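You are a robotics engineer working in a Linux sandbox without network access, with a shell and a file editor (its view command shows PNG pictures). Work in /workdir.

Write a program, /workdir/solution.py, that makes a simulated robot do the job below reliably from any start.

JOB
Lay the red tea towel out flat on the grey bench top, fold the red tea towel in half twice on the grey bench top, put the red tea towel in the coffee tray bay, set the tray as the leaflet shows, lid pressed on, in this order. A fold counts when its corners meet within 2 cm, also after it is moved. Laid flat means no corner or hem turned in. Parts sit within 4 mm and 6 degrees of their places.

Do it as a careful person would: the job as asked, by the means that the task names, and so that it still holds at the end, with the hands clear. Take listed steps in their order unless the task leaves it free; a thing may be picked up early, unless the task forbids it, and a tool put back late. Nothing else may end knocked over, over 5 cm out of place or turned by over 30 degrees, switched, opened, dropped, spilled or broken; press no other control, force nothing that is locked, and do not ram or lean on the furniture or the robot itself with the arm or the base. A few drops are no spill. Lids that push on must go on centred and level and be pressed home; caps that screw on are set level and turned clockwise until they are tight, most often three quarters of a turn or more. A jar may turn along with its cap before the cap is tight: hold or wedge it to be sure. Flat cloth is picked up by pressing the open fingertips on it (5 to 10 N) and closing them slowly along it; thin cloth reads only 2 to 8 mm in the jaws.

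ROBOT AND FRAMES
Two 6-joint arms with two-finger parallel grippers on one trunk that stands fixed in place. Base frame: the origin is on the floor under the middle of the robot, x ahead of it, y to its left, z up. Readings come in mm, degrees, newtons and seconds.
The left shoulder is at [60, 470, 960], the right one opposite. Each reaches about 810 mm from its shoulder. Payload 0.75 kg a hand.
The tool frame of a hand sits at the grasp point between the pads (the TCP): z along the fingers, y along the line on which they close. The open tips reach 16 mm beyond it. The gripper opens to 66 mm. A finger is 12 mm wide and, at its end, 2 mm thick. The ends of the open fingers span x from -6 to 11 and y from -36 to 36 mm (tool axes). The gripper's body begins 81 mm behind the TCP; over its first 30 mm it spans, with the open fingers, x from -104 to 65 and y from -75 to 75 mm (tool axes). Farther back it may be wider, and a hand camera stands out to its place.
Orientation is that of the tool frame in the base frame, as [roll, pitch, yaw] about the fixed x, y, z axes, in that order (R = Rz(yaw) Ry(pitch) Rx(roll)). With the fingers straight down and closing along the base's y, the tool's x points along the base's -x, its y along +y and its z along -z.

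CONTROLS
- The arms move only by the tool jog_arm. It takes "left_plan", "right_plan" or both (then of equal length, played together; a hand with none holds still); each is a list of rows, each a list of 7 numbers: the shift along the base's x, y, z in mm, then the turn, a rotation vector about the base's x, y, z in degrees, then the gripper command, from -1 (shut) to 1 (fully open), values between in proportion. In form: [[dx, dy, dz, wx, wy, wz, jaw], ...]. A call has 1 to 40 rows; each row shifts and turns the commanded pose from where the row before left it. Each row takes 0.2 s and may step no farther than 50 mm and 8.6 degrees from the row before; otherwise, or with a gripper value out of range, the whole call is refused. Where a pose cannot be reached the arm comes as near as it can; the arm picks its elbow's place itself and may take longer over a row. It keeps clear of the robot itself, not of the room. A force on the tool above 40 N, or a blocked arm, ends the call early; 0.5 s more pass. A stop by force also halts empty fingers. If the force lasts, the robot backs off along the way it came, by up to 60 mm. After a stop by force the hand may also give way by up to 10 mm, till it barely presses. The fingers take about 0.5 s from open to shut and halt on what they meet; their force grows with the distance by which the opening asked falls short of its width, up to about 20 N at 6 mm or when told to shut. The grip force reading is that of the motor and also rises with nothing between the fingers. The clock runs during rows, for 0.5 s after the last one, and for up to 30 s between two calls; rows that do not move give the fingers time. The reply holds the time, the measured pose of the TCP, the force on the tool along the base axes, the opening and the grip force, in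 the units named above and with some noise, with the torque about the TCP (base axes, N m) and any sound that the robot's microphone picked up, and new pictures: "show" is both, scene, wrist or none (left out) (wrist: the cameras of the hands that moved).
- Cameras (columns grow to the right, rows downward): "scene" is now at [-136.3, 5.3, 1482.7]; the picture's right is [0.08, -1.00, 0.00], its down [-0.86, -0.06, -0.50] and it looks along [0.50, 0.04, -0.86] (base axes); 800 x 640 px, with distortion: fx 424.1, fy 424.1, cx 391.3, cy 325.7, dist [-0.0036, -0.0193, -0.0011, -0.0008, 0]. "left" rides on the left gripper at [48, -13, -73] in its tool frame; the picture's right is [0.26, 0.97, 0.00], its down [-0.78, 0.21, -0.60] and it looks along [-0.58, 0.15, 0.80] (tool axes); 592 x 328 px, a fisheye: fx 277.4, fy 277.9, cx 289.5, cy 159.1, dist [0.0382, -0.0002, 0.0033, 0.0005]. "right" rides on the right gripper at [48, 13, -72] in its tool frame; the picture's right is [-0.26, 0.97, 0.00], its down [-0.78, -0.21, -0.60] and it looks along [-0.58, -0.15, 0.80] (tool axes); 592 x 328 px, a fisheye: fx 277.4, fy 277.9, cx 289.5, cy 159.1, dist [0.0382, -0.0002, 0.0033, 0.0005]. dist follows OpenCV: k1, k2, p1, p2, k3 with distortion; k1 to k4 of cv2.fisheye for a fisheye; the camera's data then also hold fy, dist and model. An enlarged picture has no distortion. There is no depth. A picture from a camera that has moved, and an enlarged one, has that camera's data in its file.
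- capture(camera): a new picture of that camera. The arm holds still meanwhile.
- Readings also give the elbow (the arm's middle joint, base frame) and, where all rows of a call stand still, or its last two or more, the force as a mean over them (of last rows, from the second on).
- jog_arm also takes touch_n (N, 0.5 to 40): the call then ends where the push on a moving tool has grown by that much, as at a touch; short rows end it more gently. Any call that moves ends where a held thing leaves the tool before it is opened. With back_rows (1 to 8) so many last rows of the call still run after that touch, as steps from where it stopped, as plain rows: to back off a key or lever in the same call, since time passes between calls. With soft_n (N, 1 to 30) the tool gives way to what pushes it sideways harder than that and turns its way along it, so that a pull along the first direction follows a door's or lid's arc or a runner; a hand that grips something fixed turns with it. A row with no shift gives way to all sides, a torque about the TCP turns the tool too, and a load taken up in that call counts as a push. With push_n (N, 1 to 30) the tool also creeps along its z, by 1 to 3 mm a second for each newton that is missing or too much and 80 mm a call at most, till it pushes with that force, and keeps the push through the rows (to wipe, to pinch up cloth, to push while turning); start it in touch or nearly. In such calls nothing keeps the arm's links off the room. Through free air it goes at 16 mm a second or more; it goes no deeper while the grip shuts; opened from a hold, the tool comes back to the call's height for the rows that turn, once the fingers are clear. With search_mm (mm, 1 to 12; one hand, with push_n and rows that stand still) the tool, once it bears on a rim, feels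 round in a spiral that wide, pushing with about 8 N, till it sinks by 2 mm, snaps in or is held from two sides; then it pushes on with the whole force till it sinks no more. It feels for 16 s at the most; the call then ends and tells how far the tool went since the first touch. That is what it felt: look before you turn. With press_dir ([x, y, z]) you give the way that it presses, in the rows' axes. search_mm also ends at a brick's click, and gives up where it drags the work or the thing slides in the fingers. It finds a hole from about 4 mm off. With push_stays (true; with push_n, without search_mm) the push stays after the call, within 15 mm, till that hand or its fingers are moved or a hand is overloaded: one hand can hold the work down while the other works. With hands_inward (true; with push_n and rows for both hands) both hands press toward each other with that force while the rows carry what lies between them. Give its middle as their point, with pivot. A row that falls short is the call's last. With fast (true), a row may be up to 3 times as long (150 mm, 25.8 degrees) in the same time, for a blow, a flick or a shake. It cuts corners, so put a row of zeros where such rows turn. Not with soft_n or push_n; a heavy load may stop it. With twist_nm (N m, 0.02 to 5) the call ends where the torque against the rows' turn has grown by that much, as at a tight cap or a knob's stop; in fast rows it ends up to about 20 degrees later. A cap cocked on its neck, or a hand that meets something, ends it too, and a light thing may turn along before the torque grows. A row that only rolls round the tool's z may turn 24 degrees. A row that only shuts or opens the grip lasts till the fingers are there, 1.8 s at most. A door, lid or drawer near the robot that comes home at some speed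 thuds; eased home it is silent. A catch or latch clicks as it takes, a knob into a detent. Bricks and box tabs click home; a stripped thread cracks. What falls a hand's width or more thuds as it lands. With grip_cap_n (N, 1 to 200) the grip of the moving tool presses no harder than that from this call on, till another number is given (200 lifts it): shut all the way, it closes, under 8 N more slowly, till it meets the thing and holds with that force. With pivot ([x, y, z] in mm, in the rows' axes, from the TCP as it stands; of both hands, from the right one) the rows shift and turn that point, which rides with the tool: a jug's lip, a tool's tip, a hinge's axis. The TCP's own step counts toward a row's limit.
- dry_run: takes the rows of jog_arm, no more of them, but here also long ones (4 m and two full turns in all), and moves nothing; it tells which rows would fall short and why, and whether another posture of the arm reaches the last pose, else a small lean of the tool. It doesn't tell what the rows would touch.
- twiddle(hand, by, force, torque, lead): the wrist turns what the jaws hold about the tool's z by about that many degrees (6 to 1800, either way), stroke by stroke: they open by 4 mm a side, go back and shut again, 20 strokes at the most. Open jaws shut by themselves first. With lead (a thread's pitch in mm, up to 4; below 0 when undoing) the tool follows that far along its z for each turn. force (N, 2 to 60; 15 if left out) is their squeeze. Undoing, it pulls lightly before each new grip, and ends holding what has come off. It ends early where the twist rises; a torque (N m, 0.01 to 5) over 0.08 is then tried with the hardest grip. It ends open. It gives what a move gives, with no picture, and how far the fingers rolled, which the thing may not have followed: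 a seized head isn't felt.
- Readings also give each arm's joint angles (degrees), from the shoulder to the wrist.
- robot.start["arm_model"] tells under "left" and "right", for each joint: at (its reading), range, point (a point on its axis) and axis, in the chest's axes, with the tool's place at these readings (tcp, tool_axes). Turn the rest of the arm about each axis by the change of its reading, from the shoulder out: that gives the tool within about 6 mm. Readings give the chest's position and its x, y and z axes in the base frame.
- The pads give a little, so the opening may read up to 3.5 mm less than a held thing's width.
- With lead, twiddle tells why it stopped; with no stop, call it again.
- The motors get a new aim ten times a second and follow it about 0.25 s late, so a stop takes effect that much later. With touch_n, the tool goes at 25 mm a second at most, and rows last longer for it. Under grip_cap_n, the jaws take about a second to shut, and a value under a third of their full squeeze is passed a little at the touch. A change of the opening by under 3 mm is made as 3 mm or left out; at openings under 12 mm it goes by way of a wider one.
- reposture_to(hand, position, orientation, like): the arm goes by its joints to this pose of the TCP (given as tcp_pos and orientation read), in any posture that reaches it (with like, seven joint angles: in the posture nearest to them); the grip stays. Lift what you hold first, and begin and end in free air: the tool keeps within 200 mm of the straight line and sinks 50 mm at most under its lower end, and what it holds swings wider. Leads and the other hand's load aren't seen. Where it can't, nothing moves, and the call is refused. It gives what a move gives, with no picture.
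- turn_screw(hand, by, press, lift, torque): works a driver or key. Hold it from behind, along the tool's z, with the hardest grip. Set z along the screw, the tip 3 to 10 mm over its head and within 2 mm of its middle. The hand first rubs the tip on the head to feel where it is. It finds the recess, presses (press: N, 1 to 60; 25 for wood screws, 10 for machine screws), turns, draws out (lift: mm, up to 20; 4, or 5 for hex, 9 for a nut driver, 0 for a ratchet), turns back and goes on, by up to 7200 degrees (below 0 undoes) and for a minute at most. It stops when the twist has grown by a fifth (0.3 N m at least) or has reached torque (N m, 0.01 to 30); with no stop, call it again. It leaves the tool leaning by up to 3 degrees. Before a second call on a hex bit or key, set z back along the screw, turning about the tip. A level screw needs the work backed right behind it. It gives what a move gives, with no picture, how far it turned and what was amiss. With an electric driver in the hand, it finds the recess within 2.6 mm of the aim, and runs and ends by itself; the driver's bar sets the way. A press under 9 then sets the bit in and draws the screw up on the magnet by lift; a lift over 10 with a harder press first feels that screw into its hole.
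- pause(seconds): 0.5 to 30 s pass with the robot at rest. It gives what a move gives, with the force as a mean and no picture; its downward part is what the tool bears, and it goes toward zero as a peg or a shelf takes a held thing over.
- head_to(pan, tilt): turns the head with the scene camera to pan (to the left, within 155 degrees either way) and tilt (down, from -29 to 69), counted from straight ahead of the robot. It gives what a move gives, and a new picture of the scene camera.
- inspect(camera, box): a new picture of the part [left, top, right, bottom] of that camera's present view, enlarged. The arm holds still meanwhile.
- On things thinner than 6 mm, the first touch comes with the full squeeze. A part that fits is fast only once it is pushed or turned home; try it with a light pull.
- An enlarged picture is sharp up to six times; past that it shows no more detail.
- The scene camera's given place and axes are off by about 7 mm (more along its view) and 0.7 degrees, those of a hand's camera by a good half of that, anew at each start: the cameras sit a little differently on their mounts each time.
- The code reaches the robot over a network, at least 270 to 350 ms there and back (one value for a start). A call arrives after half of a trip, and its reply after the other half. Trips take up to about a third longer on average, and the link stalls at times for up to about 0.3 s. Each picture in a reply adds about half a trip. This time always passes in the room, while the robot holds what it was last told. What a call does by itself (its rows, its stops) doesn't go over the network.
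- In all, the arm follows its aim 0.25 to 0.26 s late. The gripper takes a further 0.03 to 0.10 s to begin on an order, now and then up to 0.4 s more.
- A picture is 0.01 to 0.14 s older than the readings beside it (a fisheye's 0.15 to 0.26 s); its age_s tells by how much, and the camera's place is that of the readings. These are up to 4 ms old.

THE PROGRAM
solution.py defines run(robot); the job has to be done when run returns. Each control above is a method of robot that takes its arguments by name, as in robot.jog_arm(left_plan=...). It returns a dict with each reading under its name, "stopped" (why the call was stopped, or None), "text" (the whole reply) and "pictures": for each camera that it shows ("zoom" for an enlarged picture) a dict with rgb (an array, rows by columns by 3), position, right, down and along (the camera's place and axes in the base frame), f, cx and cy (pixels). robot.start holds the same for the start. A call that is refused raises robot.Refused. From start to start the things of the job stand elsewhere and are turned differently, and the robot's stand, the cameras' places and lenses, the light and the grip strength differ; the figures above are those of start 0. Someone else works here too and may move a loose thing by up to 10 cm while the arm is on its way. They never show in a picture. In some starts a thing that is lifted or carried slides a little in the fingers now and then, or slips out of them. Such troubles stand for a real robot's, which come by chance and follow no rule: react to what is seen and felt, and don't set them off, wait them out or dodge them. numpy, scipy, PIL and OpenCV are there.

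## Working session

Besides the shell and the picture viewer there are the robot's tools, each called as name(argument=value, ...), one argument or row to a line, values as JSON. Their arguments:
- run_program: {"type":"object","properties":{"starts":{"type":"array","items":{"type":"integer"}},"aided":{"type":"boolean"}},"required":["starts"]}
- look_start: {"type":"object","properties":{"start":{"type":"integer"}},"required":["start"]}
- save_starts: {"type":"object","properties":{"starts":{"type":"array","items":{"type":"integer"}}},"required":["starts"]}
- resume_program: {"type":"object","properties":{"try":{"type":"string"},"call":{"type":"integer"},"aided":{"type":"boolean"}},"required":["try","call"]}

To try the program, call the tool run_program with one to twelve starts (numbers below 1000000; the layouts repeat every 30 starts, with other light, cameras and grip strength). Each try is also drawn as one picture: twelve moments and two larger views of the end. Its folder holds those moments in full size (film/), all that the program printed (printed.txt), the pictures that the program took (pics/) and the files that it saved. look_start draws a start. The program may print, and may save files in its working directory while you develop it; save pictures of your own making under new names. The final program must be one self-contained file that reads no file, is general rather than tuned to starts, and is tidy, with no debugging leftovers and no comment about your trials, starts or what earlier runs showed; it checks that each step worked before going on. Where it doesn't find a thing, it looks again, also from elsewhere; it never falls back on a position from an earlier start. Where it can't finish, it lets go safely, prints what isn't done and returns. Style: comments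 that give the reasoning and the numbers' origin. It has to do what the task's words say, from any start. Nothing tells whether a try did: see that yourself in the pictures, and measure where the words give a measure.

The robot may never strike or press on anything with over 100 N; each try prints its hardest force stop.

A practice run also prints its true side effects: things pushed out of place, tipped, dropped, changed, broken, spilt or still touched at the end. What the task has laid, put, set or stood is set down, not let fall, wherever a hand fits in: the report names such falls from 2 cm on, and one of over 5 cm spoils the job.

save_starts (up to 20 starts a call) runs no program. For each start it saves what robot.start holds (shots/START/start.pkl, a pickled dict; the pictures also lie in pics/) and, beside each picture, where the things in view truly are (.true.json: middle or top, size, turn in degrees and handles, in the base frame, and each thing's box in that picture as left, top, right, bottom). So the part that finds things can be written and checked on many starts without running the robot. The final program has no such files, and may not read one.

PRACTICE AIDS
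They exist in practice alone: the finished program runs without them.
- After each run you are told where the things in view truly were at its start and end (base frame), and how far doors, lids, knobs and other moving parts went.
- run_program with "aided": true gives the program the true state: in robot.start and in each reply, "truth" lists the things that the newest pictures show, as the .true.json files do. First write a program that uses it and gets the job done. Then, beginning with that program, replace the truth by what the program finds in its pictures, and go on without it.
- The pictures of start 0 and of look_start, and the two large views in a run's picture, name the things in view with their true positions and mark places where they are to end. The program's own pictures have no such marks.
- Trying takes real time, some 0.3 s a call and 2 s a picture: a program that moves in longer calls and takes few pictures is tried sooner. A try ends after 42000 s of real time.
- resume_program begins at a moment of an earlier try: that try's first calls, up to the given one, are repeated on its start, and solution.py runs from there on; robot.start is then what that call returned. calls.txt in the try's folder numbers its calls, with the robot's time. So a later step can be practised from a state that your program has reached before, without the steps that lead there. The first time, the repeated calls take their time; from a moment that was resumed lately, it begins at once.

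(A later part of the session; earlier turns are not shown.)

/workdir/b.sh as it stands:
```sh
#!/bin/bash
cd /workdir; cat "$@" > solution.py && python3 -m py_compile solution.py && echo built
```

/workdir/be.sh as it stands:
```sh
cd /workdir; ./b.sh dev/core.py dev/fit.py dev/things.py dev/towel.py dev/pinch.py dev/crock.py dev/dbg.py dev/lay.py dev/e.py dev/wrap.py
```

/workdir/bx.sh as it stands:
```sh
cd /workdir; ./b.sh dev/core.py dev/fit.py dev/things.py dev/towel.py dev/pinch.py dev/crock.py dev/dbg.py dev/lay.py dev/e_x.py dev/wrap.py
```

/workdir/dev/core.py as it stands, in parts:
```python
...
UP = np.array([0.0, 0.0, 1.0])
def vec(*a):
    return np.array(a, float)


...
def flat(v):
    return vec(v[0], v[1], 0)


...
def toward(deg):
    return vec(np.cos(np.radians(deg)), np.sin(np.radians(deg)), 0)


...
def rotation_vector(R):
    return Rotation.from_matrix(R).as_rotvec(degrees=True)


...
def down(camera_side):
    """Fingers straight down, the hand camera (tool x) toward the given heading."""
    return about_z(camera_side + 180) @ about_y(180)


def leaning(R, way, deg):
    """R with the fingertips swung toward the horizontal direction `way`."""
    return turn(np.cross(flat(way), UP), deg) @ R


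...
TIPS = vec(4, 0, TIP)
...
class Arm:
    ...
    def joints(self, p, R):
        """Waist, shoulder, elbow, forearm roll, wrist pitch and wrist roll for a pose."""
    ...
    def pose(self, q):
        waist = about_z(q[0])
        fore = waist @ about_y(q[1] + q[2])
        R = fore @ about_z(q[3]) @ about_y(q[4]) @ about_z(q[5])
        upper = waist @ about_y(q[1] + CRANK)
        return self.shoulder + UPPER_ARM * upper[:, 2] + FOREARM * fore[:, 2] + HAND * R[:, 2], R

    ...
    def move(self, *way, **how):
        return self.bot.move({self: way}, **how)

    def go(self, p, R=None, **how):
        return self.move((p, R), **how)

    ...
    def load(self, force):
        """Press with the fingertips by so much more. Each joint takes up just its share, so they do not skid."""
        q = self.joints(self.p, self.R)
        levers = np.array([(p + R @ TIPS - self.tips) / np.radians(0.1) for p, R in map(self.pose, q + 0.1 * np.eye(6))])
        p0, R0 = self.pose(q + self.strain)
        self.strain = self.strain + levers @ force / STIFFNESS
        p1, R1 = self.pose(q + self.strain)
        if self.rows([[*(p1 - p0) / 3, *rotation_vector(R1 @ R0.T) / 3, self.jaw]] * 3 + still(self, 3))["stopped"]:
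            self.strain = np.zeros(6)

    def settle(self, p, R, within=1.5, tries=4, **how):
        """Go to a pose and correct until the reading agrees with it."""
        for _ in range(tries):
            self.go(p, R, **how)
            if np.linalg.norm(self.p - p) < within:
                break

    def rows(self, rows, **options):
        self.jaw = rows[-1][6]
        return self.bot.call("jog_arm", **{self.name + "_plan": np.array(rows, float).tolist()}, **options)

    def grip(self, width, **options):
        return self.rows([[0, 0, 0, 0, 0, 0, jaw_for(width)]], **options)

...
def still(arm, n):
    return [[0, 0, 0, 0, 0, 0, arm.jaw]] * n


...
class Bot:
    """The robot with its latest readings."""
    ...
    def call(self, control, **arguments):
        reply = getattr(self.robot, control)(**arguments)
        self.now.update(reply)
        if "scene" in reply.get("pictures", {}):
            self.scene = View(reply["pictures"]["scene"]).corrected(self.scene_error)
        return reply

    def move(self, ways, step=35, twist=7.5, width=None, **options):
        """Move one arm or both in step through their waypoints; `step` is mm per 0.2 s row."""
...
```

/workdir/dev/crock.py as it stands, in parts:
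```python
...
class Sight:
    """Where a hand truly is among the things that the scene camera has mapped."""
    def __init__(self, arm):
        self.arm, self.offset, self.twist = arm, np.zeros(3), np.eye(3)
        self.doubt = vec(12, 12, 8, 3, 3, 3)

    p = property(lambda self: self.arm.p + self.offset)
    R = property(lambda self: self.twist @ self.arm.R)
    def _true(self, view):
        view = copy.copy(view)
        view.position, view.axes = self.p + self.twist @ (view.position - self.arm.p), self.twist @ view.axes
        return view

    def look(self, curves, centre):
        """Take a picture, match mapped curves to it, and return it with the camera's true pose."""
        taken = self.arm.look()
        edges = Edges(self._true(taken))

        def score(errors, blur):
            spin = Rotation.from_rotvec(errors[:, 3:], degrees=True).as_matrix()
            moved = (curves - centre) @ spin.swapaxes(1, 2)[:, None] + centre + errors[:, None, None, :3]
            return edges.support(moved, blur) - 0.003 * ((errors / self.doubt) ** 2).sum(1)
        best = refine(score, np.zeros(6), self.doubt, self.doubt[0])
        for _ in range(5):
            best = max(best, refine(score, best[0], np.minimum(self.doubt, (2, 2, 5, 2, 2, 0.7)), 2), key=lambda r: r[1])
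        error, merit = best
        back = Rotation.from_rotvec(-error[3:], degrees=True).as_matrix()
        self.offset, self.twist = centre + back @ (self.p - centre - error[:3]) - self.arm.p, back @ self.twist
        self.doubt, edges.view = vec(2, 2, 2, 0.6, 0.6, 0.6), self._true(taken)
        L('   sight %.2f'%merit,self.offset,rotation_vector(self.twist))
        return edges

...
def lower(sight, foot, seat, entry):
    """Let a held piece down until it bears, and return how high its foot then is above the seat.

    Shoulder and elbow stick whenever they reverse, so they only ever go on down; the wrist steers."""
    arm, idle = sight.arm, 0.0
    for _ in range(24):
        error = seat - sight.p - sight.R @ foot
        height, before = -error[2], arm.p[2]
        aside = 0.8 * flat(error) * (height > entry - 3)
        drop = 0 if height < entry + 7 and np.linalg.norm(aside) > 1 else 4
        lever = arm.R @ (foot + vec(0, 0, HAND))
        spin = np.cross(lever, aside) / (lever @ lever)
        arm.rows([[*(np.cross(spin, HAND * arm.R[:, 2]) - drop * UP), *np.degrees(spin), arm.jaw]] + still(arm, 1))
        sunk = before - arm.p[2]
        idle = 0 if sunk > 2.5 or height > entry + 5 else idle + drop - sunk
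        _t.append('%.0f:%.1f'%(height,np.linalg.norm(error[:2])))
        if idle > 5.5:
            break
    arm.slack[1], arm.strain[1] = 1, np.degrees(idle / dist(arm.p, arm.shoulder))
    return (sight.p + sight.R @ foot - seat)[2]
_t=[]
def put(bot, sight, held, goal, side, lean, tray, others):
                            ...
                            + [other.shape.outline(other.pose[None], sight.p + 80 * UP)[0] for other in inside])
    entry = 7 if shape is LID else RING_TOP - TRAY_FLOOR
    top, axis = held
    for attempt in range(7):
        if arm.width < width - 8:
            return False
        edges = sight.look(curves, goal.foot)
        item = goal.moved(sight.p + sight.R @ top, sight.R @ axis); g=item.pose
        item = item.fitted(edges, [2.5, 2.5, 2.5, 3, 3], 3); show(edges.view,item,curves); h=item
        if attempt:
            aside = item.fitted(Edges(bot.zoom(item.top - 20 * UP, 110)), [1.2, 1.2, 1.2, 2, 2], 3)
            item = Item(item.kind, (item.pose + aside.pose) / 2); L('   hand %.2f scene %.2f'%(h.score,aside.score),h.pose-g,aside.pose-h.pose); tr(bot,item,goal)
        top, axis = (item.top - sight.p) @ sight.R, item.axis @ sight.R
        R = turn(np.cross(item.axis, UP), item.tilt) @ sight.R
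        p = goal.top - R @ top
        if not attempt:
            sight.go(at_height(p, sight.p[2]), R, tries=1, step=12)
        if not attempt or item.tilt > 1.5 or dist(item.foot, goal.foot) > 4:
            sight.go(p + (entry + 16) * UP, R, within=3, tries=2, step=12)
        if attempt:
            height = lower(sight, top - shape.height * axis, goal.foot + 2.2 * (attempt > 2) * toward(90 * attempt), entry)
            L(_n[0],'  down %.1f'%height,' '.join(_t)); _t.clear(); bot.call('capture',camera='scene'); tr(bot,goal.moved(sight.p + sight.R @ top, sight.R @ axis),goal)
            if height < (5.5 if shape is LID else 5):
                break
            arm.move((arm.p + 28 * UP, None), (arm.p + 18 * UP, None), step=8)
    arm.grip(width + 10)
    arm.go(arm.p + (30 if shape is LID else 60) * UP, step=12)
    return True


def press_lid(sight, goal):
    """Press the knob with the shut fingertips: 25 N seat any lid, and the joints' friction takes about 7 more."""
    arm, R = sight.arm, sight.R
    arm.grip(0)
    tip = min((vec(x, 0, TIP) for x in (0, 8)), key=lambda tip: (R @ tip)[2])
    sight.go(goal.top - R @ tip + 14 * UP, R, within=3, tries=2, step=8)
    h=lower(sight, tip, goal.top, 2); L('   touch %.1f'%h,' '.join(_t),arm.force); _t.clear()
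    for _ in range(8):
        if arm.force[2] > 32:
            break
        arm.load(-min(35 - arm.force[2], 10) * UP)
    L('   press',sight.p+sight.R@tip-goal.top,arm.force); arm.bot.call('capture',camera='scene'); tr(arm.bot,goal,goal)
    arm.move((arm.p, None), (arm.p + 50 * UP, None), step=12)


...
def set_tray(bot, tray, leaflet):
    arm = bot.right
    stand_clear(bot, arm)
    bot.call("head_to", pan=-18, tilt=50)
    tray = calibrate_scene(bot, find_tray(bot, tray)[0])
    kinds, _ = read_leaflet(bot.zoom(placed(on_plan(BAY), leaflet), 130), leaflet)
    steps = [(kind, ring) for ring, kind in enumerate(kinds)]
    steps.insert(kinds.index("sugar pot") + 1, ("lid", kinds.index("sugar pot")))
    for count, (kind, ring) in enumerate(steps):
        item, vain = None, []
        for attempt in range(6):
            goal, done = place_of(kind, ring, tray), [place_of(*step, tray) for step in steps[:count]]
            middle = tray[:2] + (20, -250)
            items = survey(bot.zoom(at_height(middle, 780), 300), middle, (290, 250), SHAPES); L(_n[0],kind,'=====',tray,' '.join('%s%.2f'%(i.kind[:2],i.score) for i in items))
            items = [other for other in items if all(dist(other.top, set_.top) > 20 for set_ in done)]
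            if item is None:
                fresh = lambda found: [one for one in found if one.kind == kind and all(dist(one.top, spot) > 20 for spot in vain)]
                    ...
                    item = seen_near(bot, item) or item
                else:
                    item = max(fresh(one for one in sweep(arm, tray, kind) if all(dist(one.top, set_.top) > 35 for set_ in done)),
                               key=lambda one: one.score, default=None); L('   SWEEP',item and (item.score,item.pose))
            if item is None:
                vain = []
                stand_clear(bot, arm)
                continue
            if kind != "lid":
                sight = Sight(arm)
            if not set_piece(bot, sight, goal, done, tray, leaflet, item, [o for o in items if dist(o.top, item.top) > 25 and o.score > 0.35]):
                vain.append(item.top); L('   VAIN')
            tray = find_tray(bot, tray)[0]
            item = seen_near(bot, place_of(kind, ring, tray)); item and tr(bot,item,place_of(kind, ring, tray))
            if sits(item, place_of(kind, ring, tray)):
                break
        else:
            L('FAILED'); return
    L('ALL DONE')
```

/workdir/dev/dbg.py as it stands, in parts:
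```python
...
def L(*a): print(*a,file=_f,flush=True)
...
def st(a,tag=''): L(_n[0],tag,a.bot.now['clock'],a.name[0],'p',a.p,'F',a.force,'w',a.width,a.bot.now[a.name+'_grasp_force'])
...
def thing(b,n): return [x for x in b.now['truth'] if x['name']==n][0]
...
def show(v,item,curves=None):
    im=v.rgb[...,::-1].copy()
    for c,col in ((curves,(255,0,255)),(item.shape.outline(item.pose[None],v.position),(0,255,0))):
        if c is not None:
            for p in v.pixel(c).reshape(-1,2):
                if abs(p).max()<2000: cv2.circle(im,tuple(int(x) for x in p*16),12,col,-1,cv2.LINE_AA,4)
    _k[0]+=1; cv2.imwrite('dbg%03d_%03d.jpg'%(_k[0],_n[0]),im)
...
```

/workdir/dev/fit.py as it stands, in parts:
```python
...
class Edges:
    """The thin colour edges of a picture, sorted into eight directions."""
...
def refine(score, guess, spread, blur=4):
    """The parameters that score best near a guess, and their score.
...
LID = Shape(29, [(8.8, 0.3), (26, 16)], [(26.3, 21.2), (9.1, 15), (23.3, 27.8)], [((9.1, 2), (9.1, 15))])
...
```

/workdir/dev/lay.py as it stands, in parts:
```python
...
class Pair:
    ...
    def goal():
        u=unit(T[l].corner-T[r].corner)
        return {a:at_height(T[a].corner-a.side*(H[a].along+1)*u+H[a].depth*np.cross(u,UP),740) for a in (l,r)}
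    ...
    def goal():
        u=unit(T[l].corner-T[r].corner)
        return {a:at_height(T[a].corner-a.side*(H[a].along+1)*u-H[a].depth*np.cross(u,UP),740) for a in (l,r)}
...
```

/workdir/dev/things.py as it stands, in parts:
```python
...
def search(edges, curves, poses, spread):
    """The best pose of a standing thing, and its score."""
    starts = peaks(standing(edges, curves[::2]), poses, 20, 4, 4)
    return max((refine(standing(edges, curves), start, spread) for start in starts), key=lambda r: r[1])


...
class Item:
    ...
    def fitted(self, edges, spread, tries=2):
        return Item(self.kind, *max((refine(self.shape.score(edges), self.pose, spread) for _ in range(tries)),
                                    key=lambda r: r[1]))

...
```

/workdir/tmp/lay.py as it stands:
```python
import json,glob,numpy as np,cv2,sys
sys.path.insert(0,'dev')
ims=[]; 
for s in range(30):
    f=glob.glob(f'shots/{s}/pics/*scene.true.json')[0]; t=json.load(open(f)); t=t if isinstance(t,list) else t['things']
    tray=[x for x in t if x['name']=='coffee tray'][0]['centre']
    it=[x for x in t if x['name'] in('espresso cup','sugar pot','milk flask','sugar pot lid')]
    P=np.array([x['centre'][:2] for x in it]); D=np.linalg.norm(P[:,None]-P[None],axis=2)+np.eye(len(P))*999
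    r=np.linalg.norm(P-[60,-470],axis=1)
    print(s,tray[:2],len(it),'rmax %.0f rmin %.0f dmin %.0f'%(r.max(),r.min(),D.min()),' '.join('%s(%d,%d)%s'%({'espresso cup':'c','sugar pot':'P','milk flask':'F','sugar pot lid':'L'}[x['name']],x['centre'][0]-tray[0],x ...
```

```bash
cd /workdir && cat > dev/e_x.py <<'EOF'
def run(robot):
    b=Bot(robot); a=b.right; st(a)
    def lid(t=''):
        b.call('capture',camera='scene'); l=thing(b,'sugar pot lid'); p=thing(b,'sugar pot'); L('   ',t,a.tips,a.width,l['centre'],l['foot_top_z'],l['tilt'],p['centre'],p['foot_top_z'],p['tilt'])
    lid(); R=a.R
    if a.p[1]>-90: t=vec(522.5,-50.5,821)
    else: t=vec(525.8,-152.5,820); R=a.pose(a.joints(a.p,a.R)+0)[1]; R=leaning(down(49),toward(49),20)
    p=t-R@TIPS
    a.settle(p+30*UP,R,width=40); a.settle(p,R,step=6); lid('down'); a.grip(22); a.grip(0); lid('grip')
    for k in range(3): a.go(a.p+6*UP,R,step=4); lid('up')
EOF
./bx.sh
```

```text
built
```

resume_program(
  try="runs/076_start11",
  call=92,
  aided=true,
)

```text
start 11: the program ran to its end; ended at 173 s after 14 calls; force stops 0; side effects: ct lid is still touched; picture: runs/081_start11/film.png
truly, at the start (base frame, mm): red tea towel middle [463.0, 347.0, 761.0], its own corners [[455.0, 422.0, 741.0], [562.0, 357.0, 761.0], [490.0, 294.0, 781.0], [375.0, 415.0, 741.0]], 26% lying open; grey bench top top [625.0, 110.0, 740.0], turned -90.0 degrees; coffee tray bay top [445.0, 83.0, 745.0], turned -90.0 degrees; espresso cup middle [315.0, -248.0, 777.0], turned -90.0 degrees; espresso cup middle [399.0, -248.0, 777.0], turned -90.0 degrees; espresso cup middle [315.0, -332.0, 777.0], turned -90.0 degrees; espresso cup middle [399.0, -332.0, 777.0], turned -90.0 degrees; sugar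 pot middle [483.0, -248.0, 779.0], turned -90.0 degrees; milk flask middle [592.0, -292.0, 786.0], turned -24.0 degrees; sugar pot lid middle [475.0, -372.0, 761.0], turned -86.0 degrees; coffee tray middle [445.0, 0.0, 755.0], turned -90.0 degrees; crockery board middle [435.0, -290.0, 744.0], turned -90.0 degrees
truly, at the end (base frame, mm): red tea towel middle [463.0, 347.0, 761.0], its own corners [[455.0, 422.0, 741.0], [562.0, 357.0, 761.0], [490.0, 294.0, 781.0], [375.0, 415.0, 741.0]], 26% lying open; grey bench top top [625.0, 110.0, 740.0], turned -90.0 degrees; coffee tray bay top [445.0, 83.0, 745.0], turned -90.0 degrees; espresso cup middle [315.0, -248.0, 777.0], turned -90.0 degrees; espresso cup middle [399.0, -248.0, 777.0], turned -90.0 degrees; espresso cup middle [315.0, -332.0, 777.0], turned -90.0 degrees; espresso cup middle [399.0, -332.0, 777.0], turned -90.0 degrees; sugar pot middle [523.0, -56.0, 791.0], turned -76.0 degrees; milk flask middle [592.0, -292.0, 786.0], turned -24.0 degrees; sugar pot lid middle [523.0, -56.0, 831.0], turned -55.0 degrees; coffee tray middle [445.0, 0.0, 755.0], turned -90.0 degrees; leaflet middle [755.0, -80.0, 873.0], turned -90.0 degrees; crockery board middle [435.0, -290.0, 744.0], turned -90.0 degrees
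```

resume_program(
  try="runs/075_start15",
  call=92,
  aided=true,
)

```text
start 15: the program ran to its end; ended at 172 s after 18 calls; force stops 1, the hardest at 42 N; side effects: ct lid is still touched; picture: runs/082_start15/film.png
truly, at the start (base frame, mm): red tea towel middle [351.0, 300.0, 763.0], its own corners [[370.0, 366.0, 744.0], [452.0, 273.0, 756.0], [357.0, 255.0, 799.0], [272.0, 388.0, 741.0]], 28% lying open; grey bench top top [625.0, 10.0, 740.0], turned -90.0 degrees; coffee tray bay top [445.0, -17.0, 745.0], turned -90.0 degrees; espresso cup middle [321.0, -344.0, 777.0], turned -92.0 degrees; espresso cup middle [414.0, -377.0, 777.0], turned -96.0 degrees; espresso cup middle [595.0, -468.0, 777.0], turned 25.0 degrees; espresso cup middle [367.0, -477.0, 774.0], turned 23.0 degrees; sugar pot middle [516.0, -355.0, 779.0], turned 158.0 degrees; milk flask middle [603.0, -350.0, 786.0], turned 72.0 degrees; sugar pot lid middle [457.0, -475.0, 760.0], turned -9.0 degrees; coffee tray middle [445.0, -100.0, 755.0], turned -90.0 degrees; crockery board middle [440.0, -391.0, 744.0], turned -92.0 degrees; leaflet middle [762.0, -189.0, 873.0], turned -89.0 degrees
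truly, at the end (base frame, mm): red tea towel middle [351.0, 300.0, 763.0], its own corners [[370.0, 366.0, 744.0], [452.0, 273.0, 756.0], [357.0, 255.0, 799.0], [272.0, 388.0, 741.0]], 28% lying open; grey bench top top [625.0, 10.0, 740.0], turned -90.0 degrees; coffee tray bay top [445.0, -17.0, 745.0], turned -90.0 degrees; espresso cup middle [321.0, -344.0, 777.0], turned -92.0 degrees; espresso cup middle [414.0, -377.0, 777.0], turned -96.0 degrees; espresso cup middle [595.0, -468.0, 777.0], turned 25.0 degrees; espresso cup middle [367.0, -477.0, 774.0], turned 23.0 degrees; sugar pot middle [522.0, -157.0, 791.0], turned -178.0 degrees; milk flask middle [603.0, -350.0, 786.0], turned 72.0 degrees; sugar pot lid middle [520.0, -158.0, 829.0], turned 28.0 degrees; coffee tray middle [445.0, -100.0, 755.0], turned -90.0 degrees; leaflet middle [762.0, -189.0, 873.0], turned -89.0 degrees; crockery board middle [440.0, -391.0, 744.0], turned -92.0 degrees
```

```bash
cd /workdir && for r in 081 082; do cat runs/${r}_*/log.txt | cut -c1-170; done
```

```text
0  157.2 r p [512.6 -62.1 885.7] F [ 1.7  0.3 -4. ] w 0.0 25.8
     [516.5 -53.5 872.2] 0.0 [521.0, -57.0, 817.0] [802.0, 831.0] 0 [522.0, -57.0, 777.0] [746.0, 808.0] 0
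    down [522.5 -51.5 821.3] 40.0 [521.0, -57.0, 817.0] [802.0, 831.0] 0 [522.0, -57.0, 777.0] [746.0, 808.0] 0
    grip [521.7 -52.2 818.4] 17.8 [522.0, -58.0, 817.0] [802.0, 832.0] 1 [522.0, -57.0, 777.0] [746.0, 809.0] 1
    up [524.  -51.1 824.8] 17.8 [524.0, -56.0, 823.0] [808.0, 838.0] 1 [524.0, -56.0, 784.0] [752.0, 815.0] 1
    up [523.2 -51.6 827.3] 17.8 [524.0, -57.0, 827.0] [812.0, 842.0] 1 [523.0, -56.0, 787.0] [755.0, 819.0] 1
    up [523.1 -51.4 831.7] 17.8 [523.0, -57.0, 831.0] [816.0, 846.0] 1 [523.0, -56.0, 791.0] [759.0, 823.0] 1
0  152.0 r p [ 556.3 -125.7  948.1] F [ 0.7 -0.2 -2.8] w 0.0 0.0
     [ 563.8 -116.5  936.6] 0.0 [522.0, -157.0, 816.0] [801.0, 830.0] 0 [522.0, -157.0, 777.0] [746.0, 808.0] 0
    down [ 526.  -152.6  818.6] 40.0 [522.0, -157.0, 816.0] [801.0, 830.0] 0 [522.0, -157.0, 777.0] [746.0, 808.0] 0
    grip [ 525.4 -153.5  817.8] 17.8 [521.0, -157.0, 816.0] [801.0, 831.0] 1 [521.0, -157.0, 777.0] [746.0, 809.0] 1
    up [ 524.7 -155.1  819.3] 17.8 [520.0, -158.0, 818.0] [803.0, 833.0] 1 [521.0, -158.0, 779.0] [747.0, 811.0] 1
    up [ 523.6 -155.7  823.2] 17.8 [519.0, -159.0, 822.0] [806.0, 837.0] 2 [520.0, -158.0, 783.0] [751.0, 815.0] 2
    up [ 524.4 -155.4  831. ] 17.8 [520.0, -158.0, 829.0] [814.0, 845.0] 3 [522.0, -157.0, 791.0] [758.0, 823.0] 3
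```

```bash
cd /workdir && python3 - <<'EOF'
s=open('dev/crock.py').read()
s=s.replace('''        self.doubt = vec(12, 12, 8, 3, 3, 3)

''','''        self.sure = False

''')
s=s.replace('''        edges = Edges(self._true(taken))

''','''        edges = Edges(self._true(taken))
        doubt = vec(2, 2, 2, 0.6, 0.6, 0.6) if self.sure else vec(10, 10, 7, 2.5, 2.5, 2.5)

''')
s=s.replace("((errors / self.doubt) ** 2)","((errors / doubt) ** 2)")
s=s.replace('''        best = refine(score, np.zeros(6), self.doubt, self.doubt[0])
''','''        best = max((refine(score, np.zeros(6), doubt * reach, 8 * reach if not self.sure else 2) for reach in (0.25, 0.5, 1, 1, 1.5)[:2 if self.sure else 5]),
                   key=lambda r: r[1])
''')
s=s.replace("np.minimum(self.doubt, (2, 2, 5, 2, 2, 0.7))","np.minimum(doubt, (2, 2, 5, 2, 2, 0.7))")
s=s.replace("self.doubt, edges.view = vec(2, 2, 2, 0.6, 0.6, 0.6), self._true(taken)","self.sure, edges.view = merit > 0.19, self._true(taken)")
s=s.replace('''        idle = 0 if sunk > 2.5 or height > entry + 5 else idle + drop - sunk
        _t.append('%.0f:%.1f'%(height,np.linalg.norm(error[:2])))
        if idle > 5.5:
            break
''','''        idle = 0 if sunk > 3 or height > entry + 5 else max(0, idle + drop - sunk)
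        _t.append('%.0f:%.1f'%(height,np.linalg.norm(error[:2])))
        if idle > (5 if height < 3.5 else 9 if height > entry - 2 else 14) or arm.force[2] > 18:
            break
''')
s=s.replace("for _ in range(24):\n        error","for _ in range(30):\n        error")
s=s.replace('''        item = item.fitted(edges, [2.5, 2.5, 2.5, 3, 3], 3); show(edges.view,item,curves); h=item
''','''        item = max((item.fitted(edges, reach * vec(2.5, 2.5, 2.5, 3, 3)) for reach in (1, 2.5)), key=lambda one: one.score); show(edges.view,item,curves); h=item
''')
s=s.replace('''    for _ in range(8):
        if arm.force[2] > 32:
            break
        arm.load(-min(35 - arm.force[2], 10) * UP)
''','''    for _ in range(12):
        if not arm.load(-5 * UP + 0.8 * flat(goal.top - sight.p - sight.R @ tip)) or arm.force[2] > 33.5:
            break
''')
s=s.replace('''            if kind != "lid":
                sight = Sight(arm)
''','''            sight.sure = kind == "lid" and attempt == 0
''')
s=s.replace("    for count, (kind, ring) in enumerate(steps):","    sight = Sight(arm)\n    for count, (kind, ring) in enumerate(steps):")
s=s.replace('''            arm.move((arm.p + 28 * UP, None), (arm.p + 18 * UP, None), step=8)
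''','''            arm.move((arm.p + 28 * UP, None), (arm.p + 18 * UP, None), step=8)
            sight.sure = attempt % 2 == 1 or shape is LID
''')
open('dev/crock.py','w').write(s)
s=open('dev/core.py').read()
s=s.replace('''        if self.rows([[*(p1 - p0) / 3, *rotation_vector(R1 @ R0.T) / 3, self.jaw]] * 3 + still(self, 3))["stopped"]:
            self.strain = np.zeros(6)
''','''        if self.rows([[*(p1 - p0) / 3, *rotation_vector(R1 @ R0.T) / 3, self.jaw]] * 3 + still(self, 3))["stopped"]:
            self.strain = np.zeros(6)
        return self.strain.any()
''')
open('dev/core.py','w').write(s)
EOF
./be.sh; cat > cl.sh <<'EOF'
#!/bin/bash
# cl.sh run: very compact crockery log
for d in /workdir/runs/$1_*; do echo "#### ${d##*/}"; python3 - $d/log.txt <<'PY'
import sys,re
out=''
for l in open(sys.argv[1]):
    if '=====' in l: out+='\n' if len(out.split('\n')[-1])>110 else ' | '; out+=l.split('=====')[0].strip()[:-1].replace(' cup','').replace(' cu','')+':'
    elif m:=re.search(r'down (\S+)',l): out+=' d'+m[1]
    elif m:=re.search(r'sight (\S+)',l): out+=(' s'+m[1]) if float(m[1])<.2 else ''
    elif re.search('VAIN|LOST|SWEEP|FAILED|DONE|press|STOP|sound|reach|Error|File|name',l): out+=' '+re.sub(' +',' ',l.strip())[:90]
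print(out)
PY
done
EOF
```

```text
built
```

run_program(
  starts=[1,4,5,6,7,9,12,13],
  aided=true,
)

```text
start 1: the program ran to its end; ended at 486 s after 267 calls; force stops 0; side effects: none; picture: runs/083_start1/film.png
truly, at the start (base frame, mm): red tea towel middle [506.0, 326.0, 760.0], its own corners [[509.0, 397.0, 745.0], [605.0, 336.0, 757.0], [520.0, 271.0, 787.0], [401.0, 370.0, 741.0]], 27% lying open; grey bench top top [675.0, 10.0, 740.0], turned -90.0 degrees; coffee tray bay top [495.0, -17.0, 745.0], turned -90.0 degrees; espresso cup middle [366.0, -399.0, 777.0], turned -55.0 degrees; espresso cup middle [449.0, -348.0, 777.0], turned -90.0 degrees; espresso cup middle [624.0, -481.0, 774.0], turned -118.0 degrees; espresso cup middle [449.0, -432.0, 777.0], turned -90.0 degrees; sugar pot middle [522.0, -352.0, 779.0], turned 76.0 degrees; milk flask middle [631.0, -339.0, 786.0], turned -46.0 degrees; sugar pot lid middle [533.0, -432.0, 762.0], turned -90.0 degrees; coffee tray middle [495.0, -100.0, 755.0], turned -90.0 degrees; crockery board middle [485.0, -390.0, 744.0], turned -90.0 degrees
truly, at the end (base frame, mm): red tea towel middle [506.0, 326.0, 760.0], its own corners [[509.0, 397.0, 745.0], [605.0, 336.0, 757.0], [520.0, 271.0, 787.0], [401.0, 370.0, 741.0]], 27% lying open; grey bench top top [675.0, 10.0, 740.0], turned -90.0 degrees; coffee tray bay top [495.0, -16.0, 745.0], turned -90.0 degrees; espresso cup middle [420.0, -156.0, 775.0], turned -27.0 degrees; espresso cup middle [496.0, -155.0, 775.0], turned -71.0 degrees; espresso cup middle [418.0, -234.0, 775.0], turned -80.0 degrees; espresso cup middle [496.0, -233.0, 775.0], turned -65.0 degrees; sugar pot middle [571.0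, -155.0, 777.0], turned 97.0 degrees; milk flask middle [573.0, -233.0, 784.0], turned -35.0 degrees; sugar pot lid middle [571.0, -155.0, 816.0], turned -60.0 degrees

start 4: the program ran to its end; ended at 625 s after 347 calls; force stops 0; side effects: none; picture: runs/083_start4/film.png
truly, at the start (base frame, mm): red tea towel middle [457.0, 397.0, 759.0], its own corners [[452.0, 465.0, 741.0], [556.0, 372.0, 765.0], [495.0, 297.0, 768.0], [366.0, 450.0, 743.0]], 29% lying open; grey bench top top [625.0, 110.0, 740.0], turned -90.0 degrees; coffee tray bay top [445.0, 83.0, 745.0], turned -90.0 degrees; espresso cup middle [327.0, -249.0, 777.0], turned -89.0 degrees; espresso cup middle [411.0, -247.0, 777.0], turned -89.0 degrees; espresso cup middle [383.0, -381.0, 774.0], turned 131.0 degrees; espresso cup middle [594.0, -331.0, 777.0], turned 117.0 degrees; sugar pot middle [495.0, -246.0, 779.0], turned -89.0 degrees; milk flask middle [600.0, -241.0, 786.0], turned -24.0 degrees; sugar pot lid middle [496.0, -330.0, 762.0], turned -89.0 degrees; coffee tray middle [445.0, 0.0, 755.0], turned -90.0 degrees; crockery board middle [447.0, -289.0, 744.0], turned -89.0 degrees
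truly, at the end (base frame, mm): red tea towel middle [457.0, 397.0, 759.0], its own corners [[452.0, 465.0, 741.0], [556.0, 372.0, 765.0], [495.0, 297.0, 768.0], [366.0, 450.0, 743.0]], 29% lying open; grey bench top top [625.0, 110.0, 740.0], turned -90.0 degrees; coffee tray bay top [445.0, 84.0, 745.0], turned -90.0 degrees; espresso cup middle [446.0, -134.0, 775.0], turned -87.0 degrees; espresso cup middle [447.0, -55.0, 775.0], turned -74.0 degrees; espresso cup middle [368.0, -133.0, 775.0], turned 166.0 degrees; espresso cup middle [369.0, -55.0, 775.0], turned 154.0 degrees; sugar pot middle [522.0, -57.0, 777.0], turned -71.0 degrees; milk flask middle [523.0, -135.0, 784.0], turned -13.0 degrees; sugar pot lid middle [522.0, -57.0, 816.0], turned -64.0 degrees

start 5: the program ran to its end; ended at 490 s after 263 calls; force stops 0; side effects: none; picture: runs/083_start5/film.png
truly, at the start (base frame, mm): red tea towel middle [324.0, 334.0, 760.0], its own corners [[370.0, 402.0, 741.0], [414.0, 282.0, 761.0], [206.0, 214.0, 741.0], [286.0, 436.0, 742.0]], 29% lying open; grey bench top top [575.0, 10.0, 740.0], turned -90.0 degrees; coffee tray bay top [395.0, -17.0, 745.0], turned -90.0 degrees; espresso cup middle [265.0, -348.0, 777.0], turned -90.0 degrees; espresso cup middle [349.0, -348.0, 777.0], turned -90.0 degrees; espresso cup middle [265.0, -432.0, 777.0], turned -90.0 degrees; espresso cup middle [350.0, -441.0, 777.0], turned 134.0 degrees; sugar pot middle [433.0, -348.0, 779.0], turned -90.0 degrees; milk flask middle [532.0, -397.0, 786.0], turned -167.0 degrees; sugar pot lid middle [470.0, -477.0, 759.0], turned 105.0 degrees; coffee tray middle [395.0, -100.0, 755.0], turned -90.0 degrees; crockery board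 middle [385.0, -390.0, 744.0], turned -90.0 degrees; leaflet middle [711.0, -218.0, 873.0], turned -91.0 degrees
truly, at the end (base frame, mm): red tea towel middle [324.0, 334.0, 760.0], its own corners [[370.0, 402.0, 741.0], [414.0, 282.0, 761.0], [206.0, 214.0, 741.0], [286.0, 436.0, 742.0]], 29% lying open; grey bench top top [575.0, 10.0, 740.0], turned -90.0 degrees; coffee tray bay top [395.0, -16.0, 745.0], turned -90.0 degrees; espresso cup middle [395.0, -232.0, 775.0], turned -61.0 degrees; espresso cup middle [396.0, -155.0, 775.0], turned -69.0 degrees; espresso cup middle [265.0, -432.0, 777.0], turned -90.0 degrees; espresso cup middle [318.0, -155.0, 775.0], turned 176.0 degrees; sugar pot middle [472.0, -156.0, 777.0], turned -70.0 degrees; milk flask middle [474.0, -233.0, 784.0], turned -146.0 degrees; sugar pot lid middle [472.0, -156.0, 816.0], turned 146.0 degrees; crockery board middle [385.0, -390.0, 744.0], turned -90.0 degrees

start 6: the program ran to its end; ended at 533 s after 278 calls; force stops 0; side effects: none; picture: runs/083_start6/film.png
truly, at the start (base frame, mm): red tea towel middle [418.0, 301.0, 760.0], its own corners [[425.0, 365.0, 741.0], [528.0, 279.0, 758.0], [436.0, 148.0, 741.0], [334.0, 353.0, 743.0]], 31% lying open; grey bench top top [575.0, 60.0, 740.0], turned -90.0 degrees; coffee tray bay top [395.0, 33.0, 745.0], turned -90.0 degrees; espresso cup middle [265.0, -298.0, 777.0], turned -90.0 degrees; espresso cup middle [349.0, -298.0, 777.0], turned -90.0 degrees; espresso cup middle [265.0, -382.0, 777.0], turned -90.0 degrees; espresso cup middle [349.0, -382.0, 777.0], turned -90.0 degrees; sugar pot middle [433.0, -298.0, 779.0], turned -90.0 degrees; milk flask middle [531.0,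 -344.0, 786.0], turned 66.0 degrees; sugar pot lid middle [436.0, -410.0, 762.0], turned -176.0 degrees; coffee tray middle [395.0, -50.0, 755.0], turned -90.0 degrees; crockery board middle [385.0, -340.0, 744.0], turned -90.0 degrees
truly, at the end (base frame, mm): red tea towel middle [418.0, 301.0, 760.0], its own corners [[425.0, 365.0, 741.0], [528.0, 279.0, 758.0], [436.0, 148.0, 741.0], [334.0, 353.0, 743.0]], 31% lying open; grey bench top top [575.0, 60.0, 740.0], turned -90.0 degrees; coffee tray bay top [395.0, 34.0, 745.0], turned -90.0 degrees; espresso cup middle [396.0, -183.0, 775.0], turned -89.0 degrees; espresso cup middle [396.0, -106.0, 775.0], turned -68.0 degrees; espresso cup middle [265.0, -382.0, 777.0], turned -90.0 degrees; espresso cup middle [320.0, -106.0, 775.0], turned -53.0 degrees; sugar pot middle [471.0, -107.0, 777.0], turned -69.0 degrees; milk flask middle [474.0, -184.0, 784.0], turned 84.0 degrees; sugar pot lid middle [471.0, -107.0, 816.0], turned -142.0 degrees

start 7: the program ran to its end; ended at 436 s after 249 calls; force stops 0; side effects: none; picture: runs/083_start7/film.png
truly, at the start (base frame, mm): red tea towel middle [429.0, 237.0, 763.0], its own corners [[457.0, 295.0, 756.0], [516.0, 193.0, 782.0], [414.0, 199.0, 805.0], [359.0, 314.0, 742.0]], 23% lying open; grey bench top top [575.0, -40.0, 740.0], turned -90.0 degrees; coffee tray bay top [395.0, -67.0, 745.0], turned -90.0 degrees; espresso cup middle [289.0, -430.0, 777.0], turned 126.0 degrees; espresso cup middle [364.0, -399.0, 777.0], turned -88.0 degrees; espresso cup middle [298.0, -531.0, 774.0], turned -76.0 degrees; espresso cup middle [387.0, -483.0, 777.0], turned -109.0 degrees; sugar pot middle [448.0, -396.0,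 779.0], turned -88.0 degrees; milk flask middle [529.0, -394.0, 786.0], turned -88.0 degrees; sugar pot lid middle [487.0, -486.0, 762.0], turned 32.0 degrees; coffee tray middle [395.0, -150.0, 755.0], turned -90.0 degrees; crockery board middle [401.0, -440.0, 744.0], turned -88.0 degrees; leaflet middle [708.0, -238.0, 873.0], turned -91.0 degrees
truly, at the end (base frame, mm): red tea towel middle [429.0, 237.0, 763.0], its own corners [[457.0, 295.0, 756.0], [516.0, 193.0, 782.0], [414.0, 199.0, 805.0], [359.0, 314.0, 742.0]], 23% lying open; grey bench top top [575.0, -40.0, 740.0], turned -90.0 degrees; coffee tray bay top [395.0, -66.0, 745.0], turned -90.0 degrees; espresso cup middle [289.0, -430.0, 777.0], turned 126.0 degrees; espresso cup middle [396.0, -205.0, 775.0], turned -62.0 degrees; espresso cup middle [298.0, -532.0, 774.0], turned -76.0 degrees; espresso cup middle [397.0, -284.0, 775.0], turned -78.0 degrees; sugar pot middle [473.0, -206.0, 777.0], turned -65.0 degrees; milk flask middle [472.0, -285.0, 784.0], turned -70.0 degrees; sugar pot lid middle [473.0, -206.0, 816.0], turned 69.0 degrees; crockery board middle [401.0, -440.0, 744.0], turned -88.0 degrees

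start 9: the program ran to its end; ended at 49 s after 25 calls; force stops 0; side effects: none; picture: runs/083_start9/film.png
truly, at the start (base frame, mm): red tea towel middle [477.0, 296.0, 763.0], its own corners [[499.0, 344.0, 741.0], [571.0, 237.0, 761.0], [451.0, 289.0, 802.0], [436.0, 391.0, 741.0]], 27% lying open; grey bench top top [625.0, 10.0, 740.0], turned -90.0 degrees; coffee tray bay top [445.0, -17.0, 745.0], turned -90.0 degrees; espresso cup middle [315.0, -348.0, 777.0], turned -90.0 degrees; espresso cup middle [399.0, -348.0, 777.0], turned -90.0 degrees; espresso cup middle [323.0, -441.0, 777.0], turned -73.0 degrees; espresso cup middle [447.0, -428.0, 777.0], turned 95.0 degrees; sugar pot middle [483.0, -348.0, 779.0], turned -90.0 degrees; milk flask middle [546.0, -363.0, 786.0], turned 88.0 degrees; sugar pot lid middle [545.0, -440.0, 762.0], turned -10.0 degrees; coffee tray middle [445.0, -100.0, 755.0], turned -90.0 degrees; crockery board middle [435.0, -390.0, 744.0], turned -90.0 degrees
truly, at the end (base frame, mm): red tea towel middle [477.0, 296.0, 763.0], its own corners [[499.0, 344.0, 741.0], [571.0, 237.0, 761.0], [451.0, 289.0, 802.0], [436.0, 391.0, 741.0]], 27% lying open; grey bench top top [625.0, 10.0, 740.0], turned -90.0 degrees; coffee tray bay top [445.0, -16.0, 745.0], turned -90.0 degrees; espresso cup middle [315.0, -348.0, 777.0], turned -90.0 degrees; espresso cup middle [399.0, -348.0, 777.0], turned -90.0 degrees; espresso cup middle [323.0, -441.0, 777.0], turned -73.0 degrees; espresso cup middle [447.0, -428.0, 777.0], turned 95.0 degrees; sugar pot middle [492.0, -308.0, 780.0], turned -93.0 degrees; milk flask middle [546.0, -363.0, 786.0], turned 88.0 degrees; sugar pot lid middle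 [545.0, -440.0, 762.0], turned -10.0 degrees

start 12: the program ran to its end; ended at 601 s after 320 calls; force stops 0; side effects: none; picture: runs/083_start12/film.png
truly, at the start (base frame, mm): red tea towel middle [480.0, 386.0, 760.0], its own corners [[462.0, 492.0, 741.0], [593.0, 403.0, 756.0], [449.0, 352.0, 790.0], [386.0, 464.0, 742.0]], 29% lying open; grey bench top top [625.0, 110.0, 740.0], turned -90.0 degrees; coffee tray bay top [445.0, 83.0, 745.0], turned -90.0 degrees; espresso cup middle [321.0, -252.0, 777.0], turned -89.0 degrees; espresso cup middle [393.0, -281.0, 777.0], turned -176.0 degrees; espresso cup middle [322.0, -336.0, 777.0], turned -89.0 degrees; espresso cup middle [425.0, -363.0, 777.0], turned -113.0 degrees; sugar pot middle [489.0, -250.0, 779.0], turned -89.0 degrees; milk flask middle [571.0, -249.0, 786.0], turned -89.0 degrees; sugar pot lid middle [524.0, -348.0, 762.0], turned 120.0 degrees; coffee tray middle [445.0, 0.0, 755.0], turned -90.0 degrees; crockery board middle [441.0, -293.0, 744.0], turned -89.0 degrees; leaflet middle [755.0, -80.0, 873.0], turned -90.0 degrees
truly, at the end (base frame, mm): red tea towel middle [480.0, 386.0, 760.0], its own corners [[462.0, 492.0, 741.0], [593.0, 403.0, 756.0], [449.0, 352.0, 790.0], [386.0, 464.0, 742.0]], 29% lying open; grey bench top top [625.0, 110.0, 740.0], turned -90.0 degrees; coffee tray bay top [445.0, 84.0, 745.0], turned -90.0 degrees; espresso cup middle [445.0, -132.0, 775.0], turned -91.0 degrees; espresso cup middle [447.0, -56.0, 775.0], turned -156.0 degrees; espresso cup middle [369.0, -132.0, 775.0], turned -89.0 degrees; espresso cup middle [368.0, -56.0, 775.0], turned -78.0 degrees; sugar pot middle [521.0, -57.0,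 777.0], turned -69.0 degrees; milk flask middle [523.0, -134.0, 784.0], turned -82.0 degrees; sugar pot lid middle [521.0, -57.0, 817.0], turned 148.0 degrees

start 13: the program ran to its end; ended at 497 s after 275 calls; force stops 0; side effects: none; picture: runs/083_start13/film.png
truly, at the start (base frame, mm): red tea towel middle [395.0, 299.0, 761.0], its own corners [[399.0, 365.0, 741.0], [497.0, 290.0, 760.0], [428.0, 177.0, 741.0], [333.0, 362.0, 742.0]], 28% lying open; grey bench top top [575.0, 60.0, 740.0], turned -90.0 degrees; coffee tray bay top [395.0, 33.0, 745.0], turned -90.0 degrees; espresso cup middle [268.0, -304.0, 777.0], turned -90.0 degrees; espresso cup middle [352.0, -304.0, 777.0], turned -90.0 degrees; espresso cup middle [267.0, -388.0, 777.0], turned -90.0 degrees; espresso cup middle [540.0, -391.0, 777.0], turned 71.0 degrees; sugar pot middle [436.0, -305.0, 779.0], turned -90.0 degrees; milk flask middle [550.0, -304.0, 786.0], turned 107.0 degrees; sugar pot lid middle [370.0, -379.0, 762.0], turned -8.0 degrees; coffee tray middle [395.0, -50.0, 755.0], turned -90.0 degrees
truly, at the end (base frame, mm): red tea towel middle [395.0, 299.0, 761.0], its own corners [[399.0, 365.0, 741.0], [497.0, 290.0, 760.0], [428.0, 177.0, 741.0], [333.0, 362.0, 742.0]], 28% lying open; grey bench top top [575.0, 60.0, 740.0], turned -90.0 degrees; coffee tray bay top [395.0, 34.0, 745.0], turned -90.0 degrees; espresso cup middle [395.0, -185.0, 775.0], turned -102.0 degrees; espresso cup middle [396.0, -106.0, 775.0], turned -71.0 degrees; espresso cup middle [267.0, -388.0, 777.0], turned -90.0 degrees; espresso cup middle [319.0, -106.0, 775.0], turned 116.0 degrees; sugar pot middle [471.0, -107.0, 777.0], turned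 -72.0 degrees; milk flask middle [473.0, -185.0, 784.0], turned 122.0 degrees; sugar pot lid middle [471.0, -107.0, 816.0], turned 22.0 degrees
```

```bash
cd /workdir && ./cl.sh 083
```

```text
#### 083_start1
 | 8 sugar po: d-0.1 | 40 li: d2.7 press [-1.7 -0.6 3.8] [ 9.2 3.7 38.4] | 102 milk flas: d-3.5 | 138 blue: d0.5
170 white: d-0.6 | 203 white: d0.1 | 235 blue: d2.3 ALL DONE
#### 083_start12
 | 8 sugar po: d0.8 | 49 li: d3.3 press [-0.8 -0.9 3.4] [ 7.5 7. 37.3] | 100 milk flas: VAIN | 108 milk flas: d3.9
148 blue: d10.8 d8.6 d1.4 | 220 white: d0.6 | 252 white: s0.19 d0.1 | 287 blue: d-0.1 ALL DONE
#### 083_start13
 | 8 sugar po: d2.6 | 48 li: s0.19 d4.1 press [-0.8 -1.7 4.7] [ 3.8 3.2 34.3] | 108 milk flas: d-1.6 | 149 blue: d1.3
184 white: d1.0 | 217 white: s0.16 s0.18 d-0.3 | 254 blue: 260 right hand out of reach, approached as far as the arm can: row 1 (row 1: the arm would 261 right hand out of reach, approached as far as the arm can: row 1 (row 1: the arm would 262 right hand out of reach, approached as far as the arm can: row 1 (row 1: the arm would 264 right hand out of reach, approached as far as the arm can: row 1 (row 1: the arm would 265 right hand out of reach, approached as far as the arm can: row 1 (row 1: the arm would 266 right hand out of reach, approached as far as the arm can: row 1 (row 1: the arm would VAIN
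275 blue: File "solution.py", line 1398, in run File "solution.py", line 1395, in run File "solution.py", line 1181, in set_tray File "solution.py", line 1127, in sweep File "solution.py", line 182, in bearing ValueError: operands could not be broadcast together with shapes (2,) (3,)
#### 083_start4
 | 8 sugar po: d0.5 | 52 li: d3.2 press [-1.3 -1.5 0.6] [ 1.7 2.2 36.5] | 111 milk flas: d1.8 | 150 milk flas: d6.6 d3.1
204 blue: d1.2 | 241 white: d2.2 | 276 white: s0.18 s0.18 d-0.0 | 314 blue: s0.19 d0.3 ALL DONE
#### 083_start5
 | 8 sugar po: d-0.2 | 44 li: d3.0 press [-0.7 -1.3 1.3] [ 3.1 2.2 35.2] | 94 milk flas: d2.2 | 139 blue: d0.9 | 175 white: d-0.0
209 white: s0.19 d-0.6 | 242 blue: 247 right hand out of reach, approached as far as the arm can: row 2 (row 2: the arm would 248 right hand out of reach, approached as far as the arm can: row 1 (row 1: the arm would 249 right hand out of reach, approached as far as the arm can: row 1 (row 1: the arm would 250 right hand out of reach, approached as far as the arm can: row 1 (row 1: the arm would 252 right hand out of reach, approached as far as the arm can: row 1 (row 1: the arm would 253 right hand out of reach, approached as far as the arm can: row 1 (row 1: the arm would 254 right hand out of reach, approached as far as the arm can: row 1 (row 1: the arm would VAIN
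263 blue: File "solution.py", line 1398, in run File "solution.py", line 1395, in run File "solution.py", line 1181, in set_tray File "solution.py", line 1127, in sweep File "solution.py", line 182, in bearing ValueError: operands could not be broadcast together with shapes (2,) (3,)
#### 083_start6
 | 8 sugar po: d1.0 | 45 li: d2.2 press [-1.2 -1.1 2. ] [ 3.2 2.4 39.1] | 99 milk flas: d-2.2 | 133 blue: d0.4 | 171 white: d1.2
206 white: s0.19 d5.4 d0.2 | 256 blue: 262 right hand out of reach, approached as far as the arm can: row 3 (row 3: the arm would 263 right hand out of reach, approached as far as the arm can: row 1 (row 1: the arm would 264 right hand out of reach, approached as far as the arm can: row 1 (row 1: the arm would 265 right hand out of reach, approached as far as the arm can: row 1 (row 1: the arm would 267 right hand out of reach, approached as far as the arm can: row 1 (row 1: the arm would 268 right hand out of reach, approached as far as the arm can: row 1 (row 1: the arm would 269 right hand out of reach, approached as far as the arm can: row 1 (row 1: the arm would VAIN
278 blue: File "solution.py", line 1398, in run File "solution.py", line 1395, in run File "solution.py", line 1181, in set_tray File "solution.py", line 1127, in sweep File "solution.py", line 182, in bearing ValueError: operands could not be broadcast together with shapes (2,) (3,)
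#### 083_start7
 | 8 sugar po: d-0.4 | 44 li: d2.2 press [-0.8 -1.3 2.5] [-2.3 1.2 34.6] | 95 milk flas: d2.4 | 132 blue: d1.0 | 172 white: 177 right hand out of reach, approached as far as the arm can: row 3 (row 3: the arm would 178 right hand out of reach, approached as far as the arm can: row 1 (row 1: the arm would 179 right hand out of reach, approached as far as the arm can: row 1 (row 1: the arm would 180 right hand out of reach, approached as far as the arm can: row 1 (row 1: the arm would 182 right hand out of reach, approached as far as the arm can: row 1 (row 1: the arm would 183 right hand out of reach, approached as far as the arm can: row 1 (row 1: the arm would 184 right hand out of reach, approached as far as the arm can: row 1 (row 1: the arm would VAIN
193 white: d-1.4 | 228 white: 233 right hand out of reach, approached as far as the arm can: row 3 (row 3: the arm would 234 right hand out of reach, approached as far as the arm can: row 1 (row 1: the arm would 235 right hand out of reach, approached as far as the arm can: row 1 (row 1: the arm would 236 right hand out of reach, approached as far as the arm can: row 1 (row 1: the arm would 238 right hand out of reach, approached as far as the arm can: row 1 (row 1: the arm would 239 right hand out of reach, approached as far as the arm can: row 1 (row 1: the arm would 240 right hand out of reach, approached as far as the arm can: row 1 (row 1: the arm would VAIN
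249 white: File "solution.py", line 1398, in run File "solution.py", line 1395, in run File "solution.py", line 1181, in set_tray File "solution.py", line 1127, in sweep File "solution.py", line 182, in bearing ValueError: operands could not be broadcast together with shapes (2,) (3,)
#### 083_start9
 | 8 sugar po: STOP 20 stopped in row 8 (right hand): the held thing left the tool; the commanded pose is LOST [{'name': 'espresso cup', 'centre': [315.0, -348.0, 777.0], 'size': [54.0, 53.0, 58.0], 'y
25 sugar po: File "solution.py", line 1398, in run File "solution.py", line 1395, in run File "solution.py", line 1181, in set_tray File "solution.py", line 1127, in sweep File "solution.py", line 182, in bearing ValueError: operands could not be broadcast together with shapes (2,) (3,)
```

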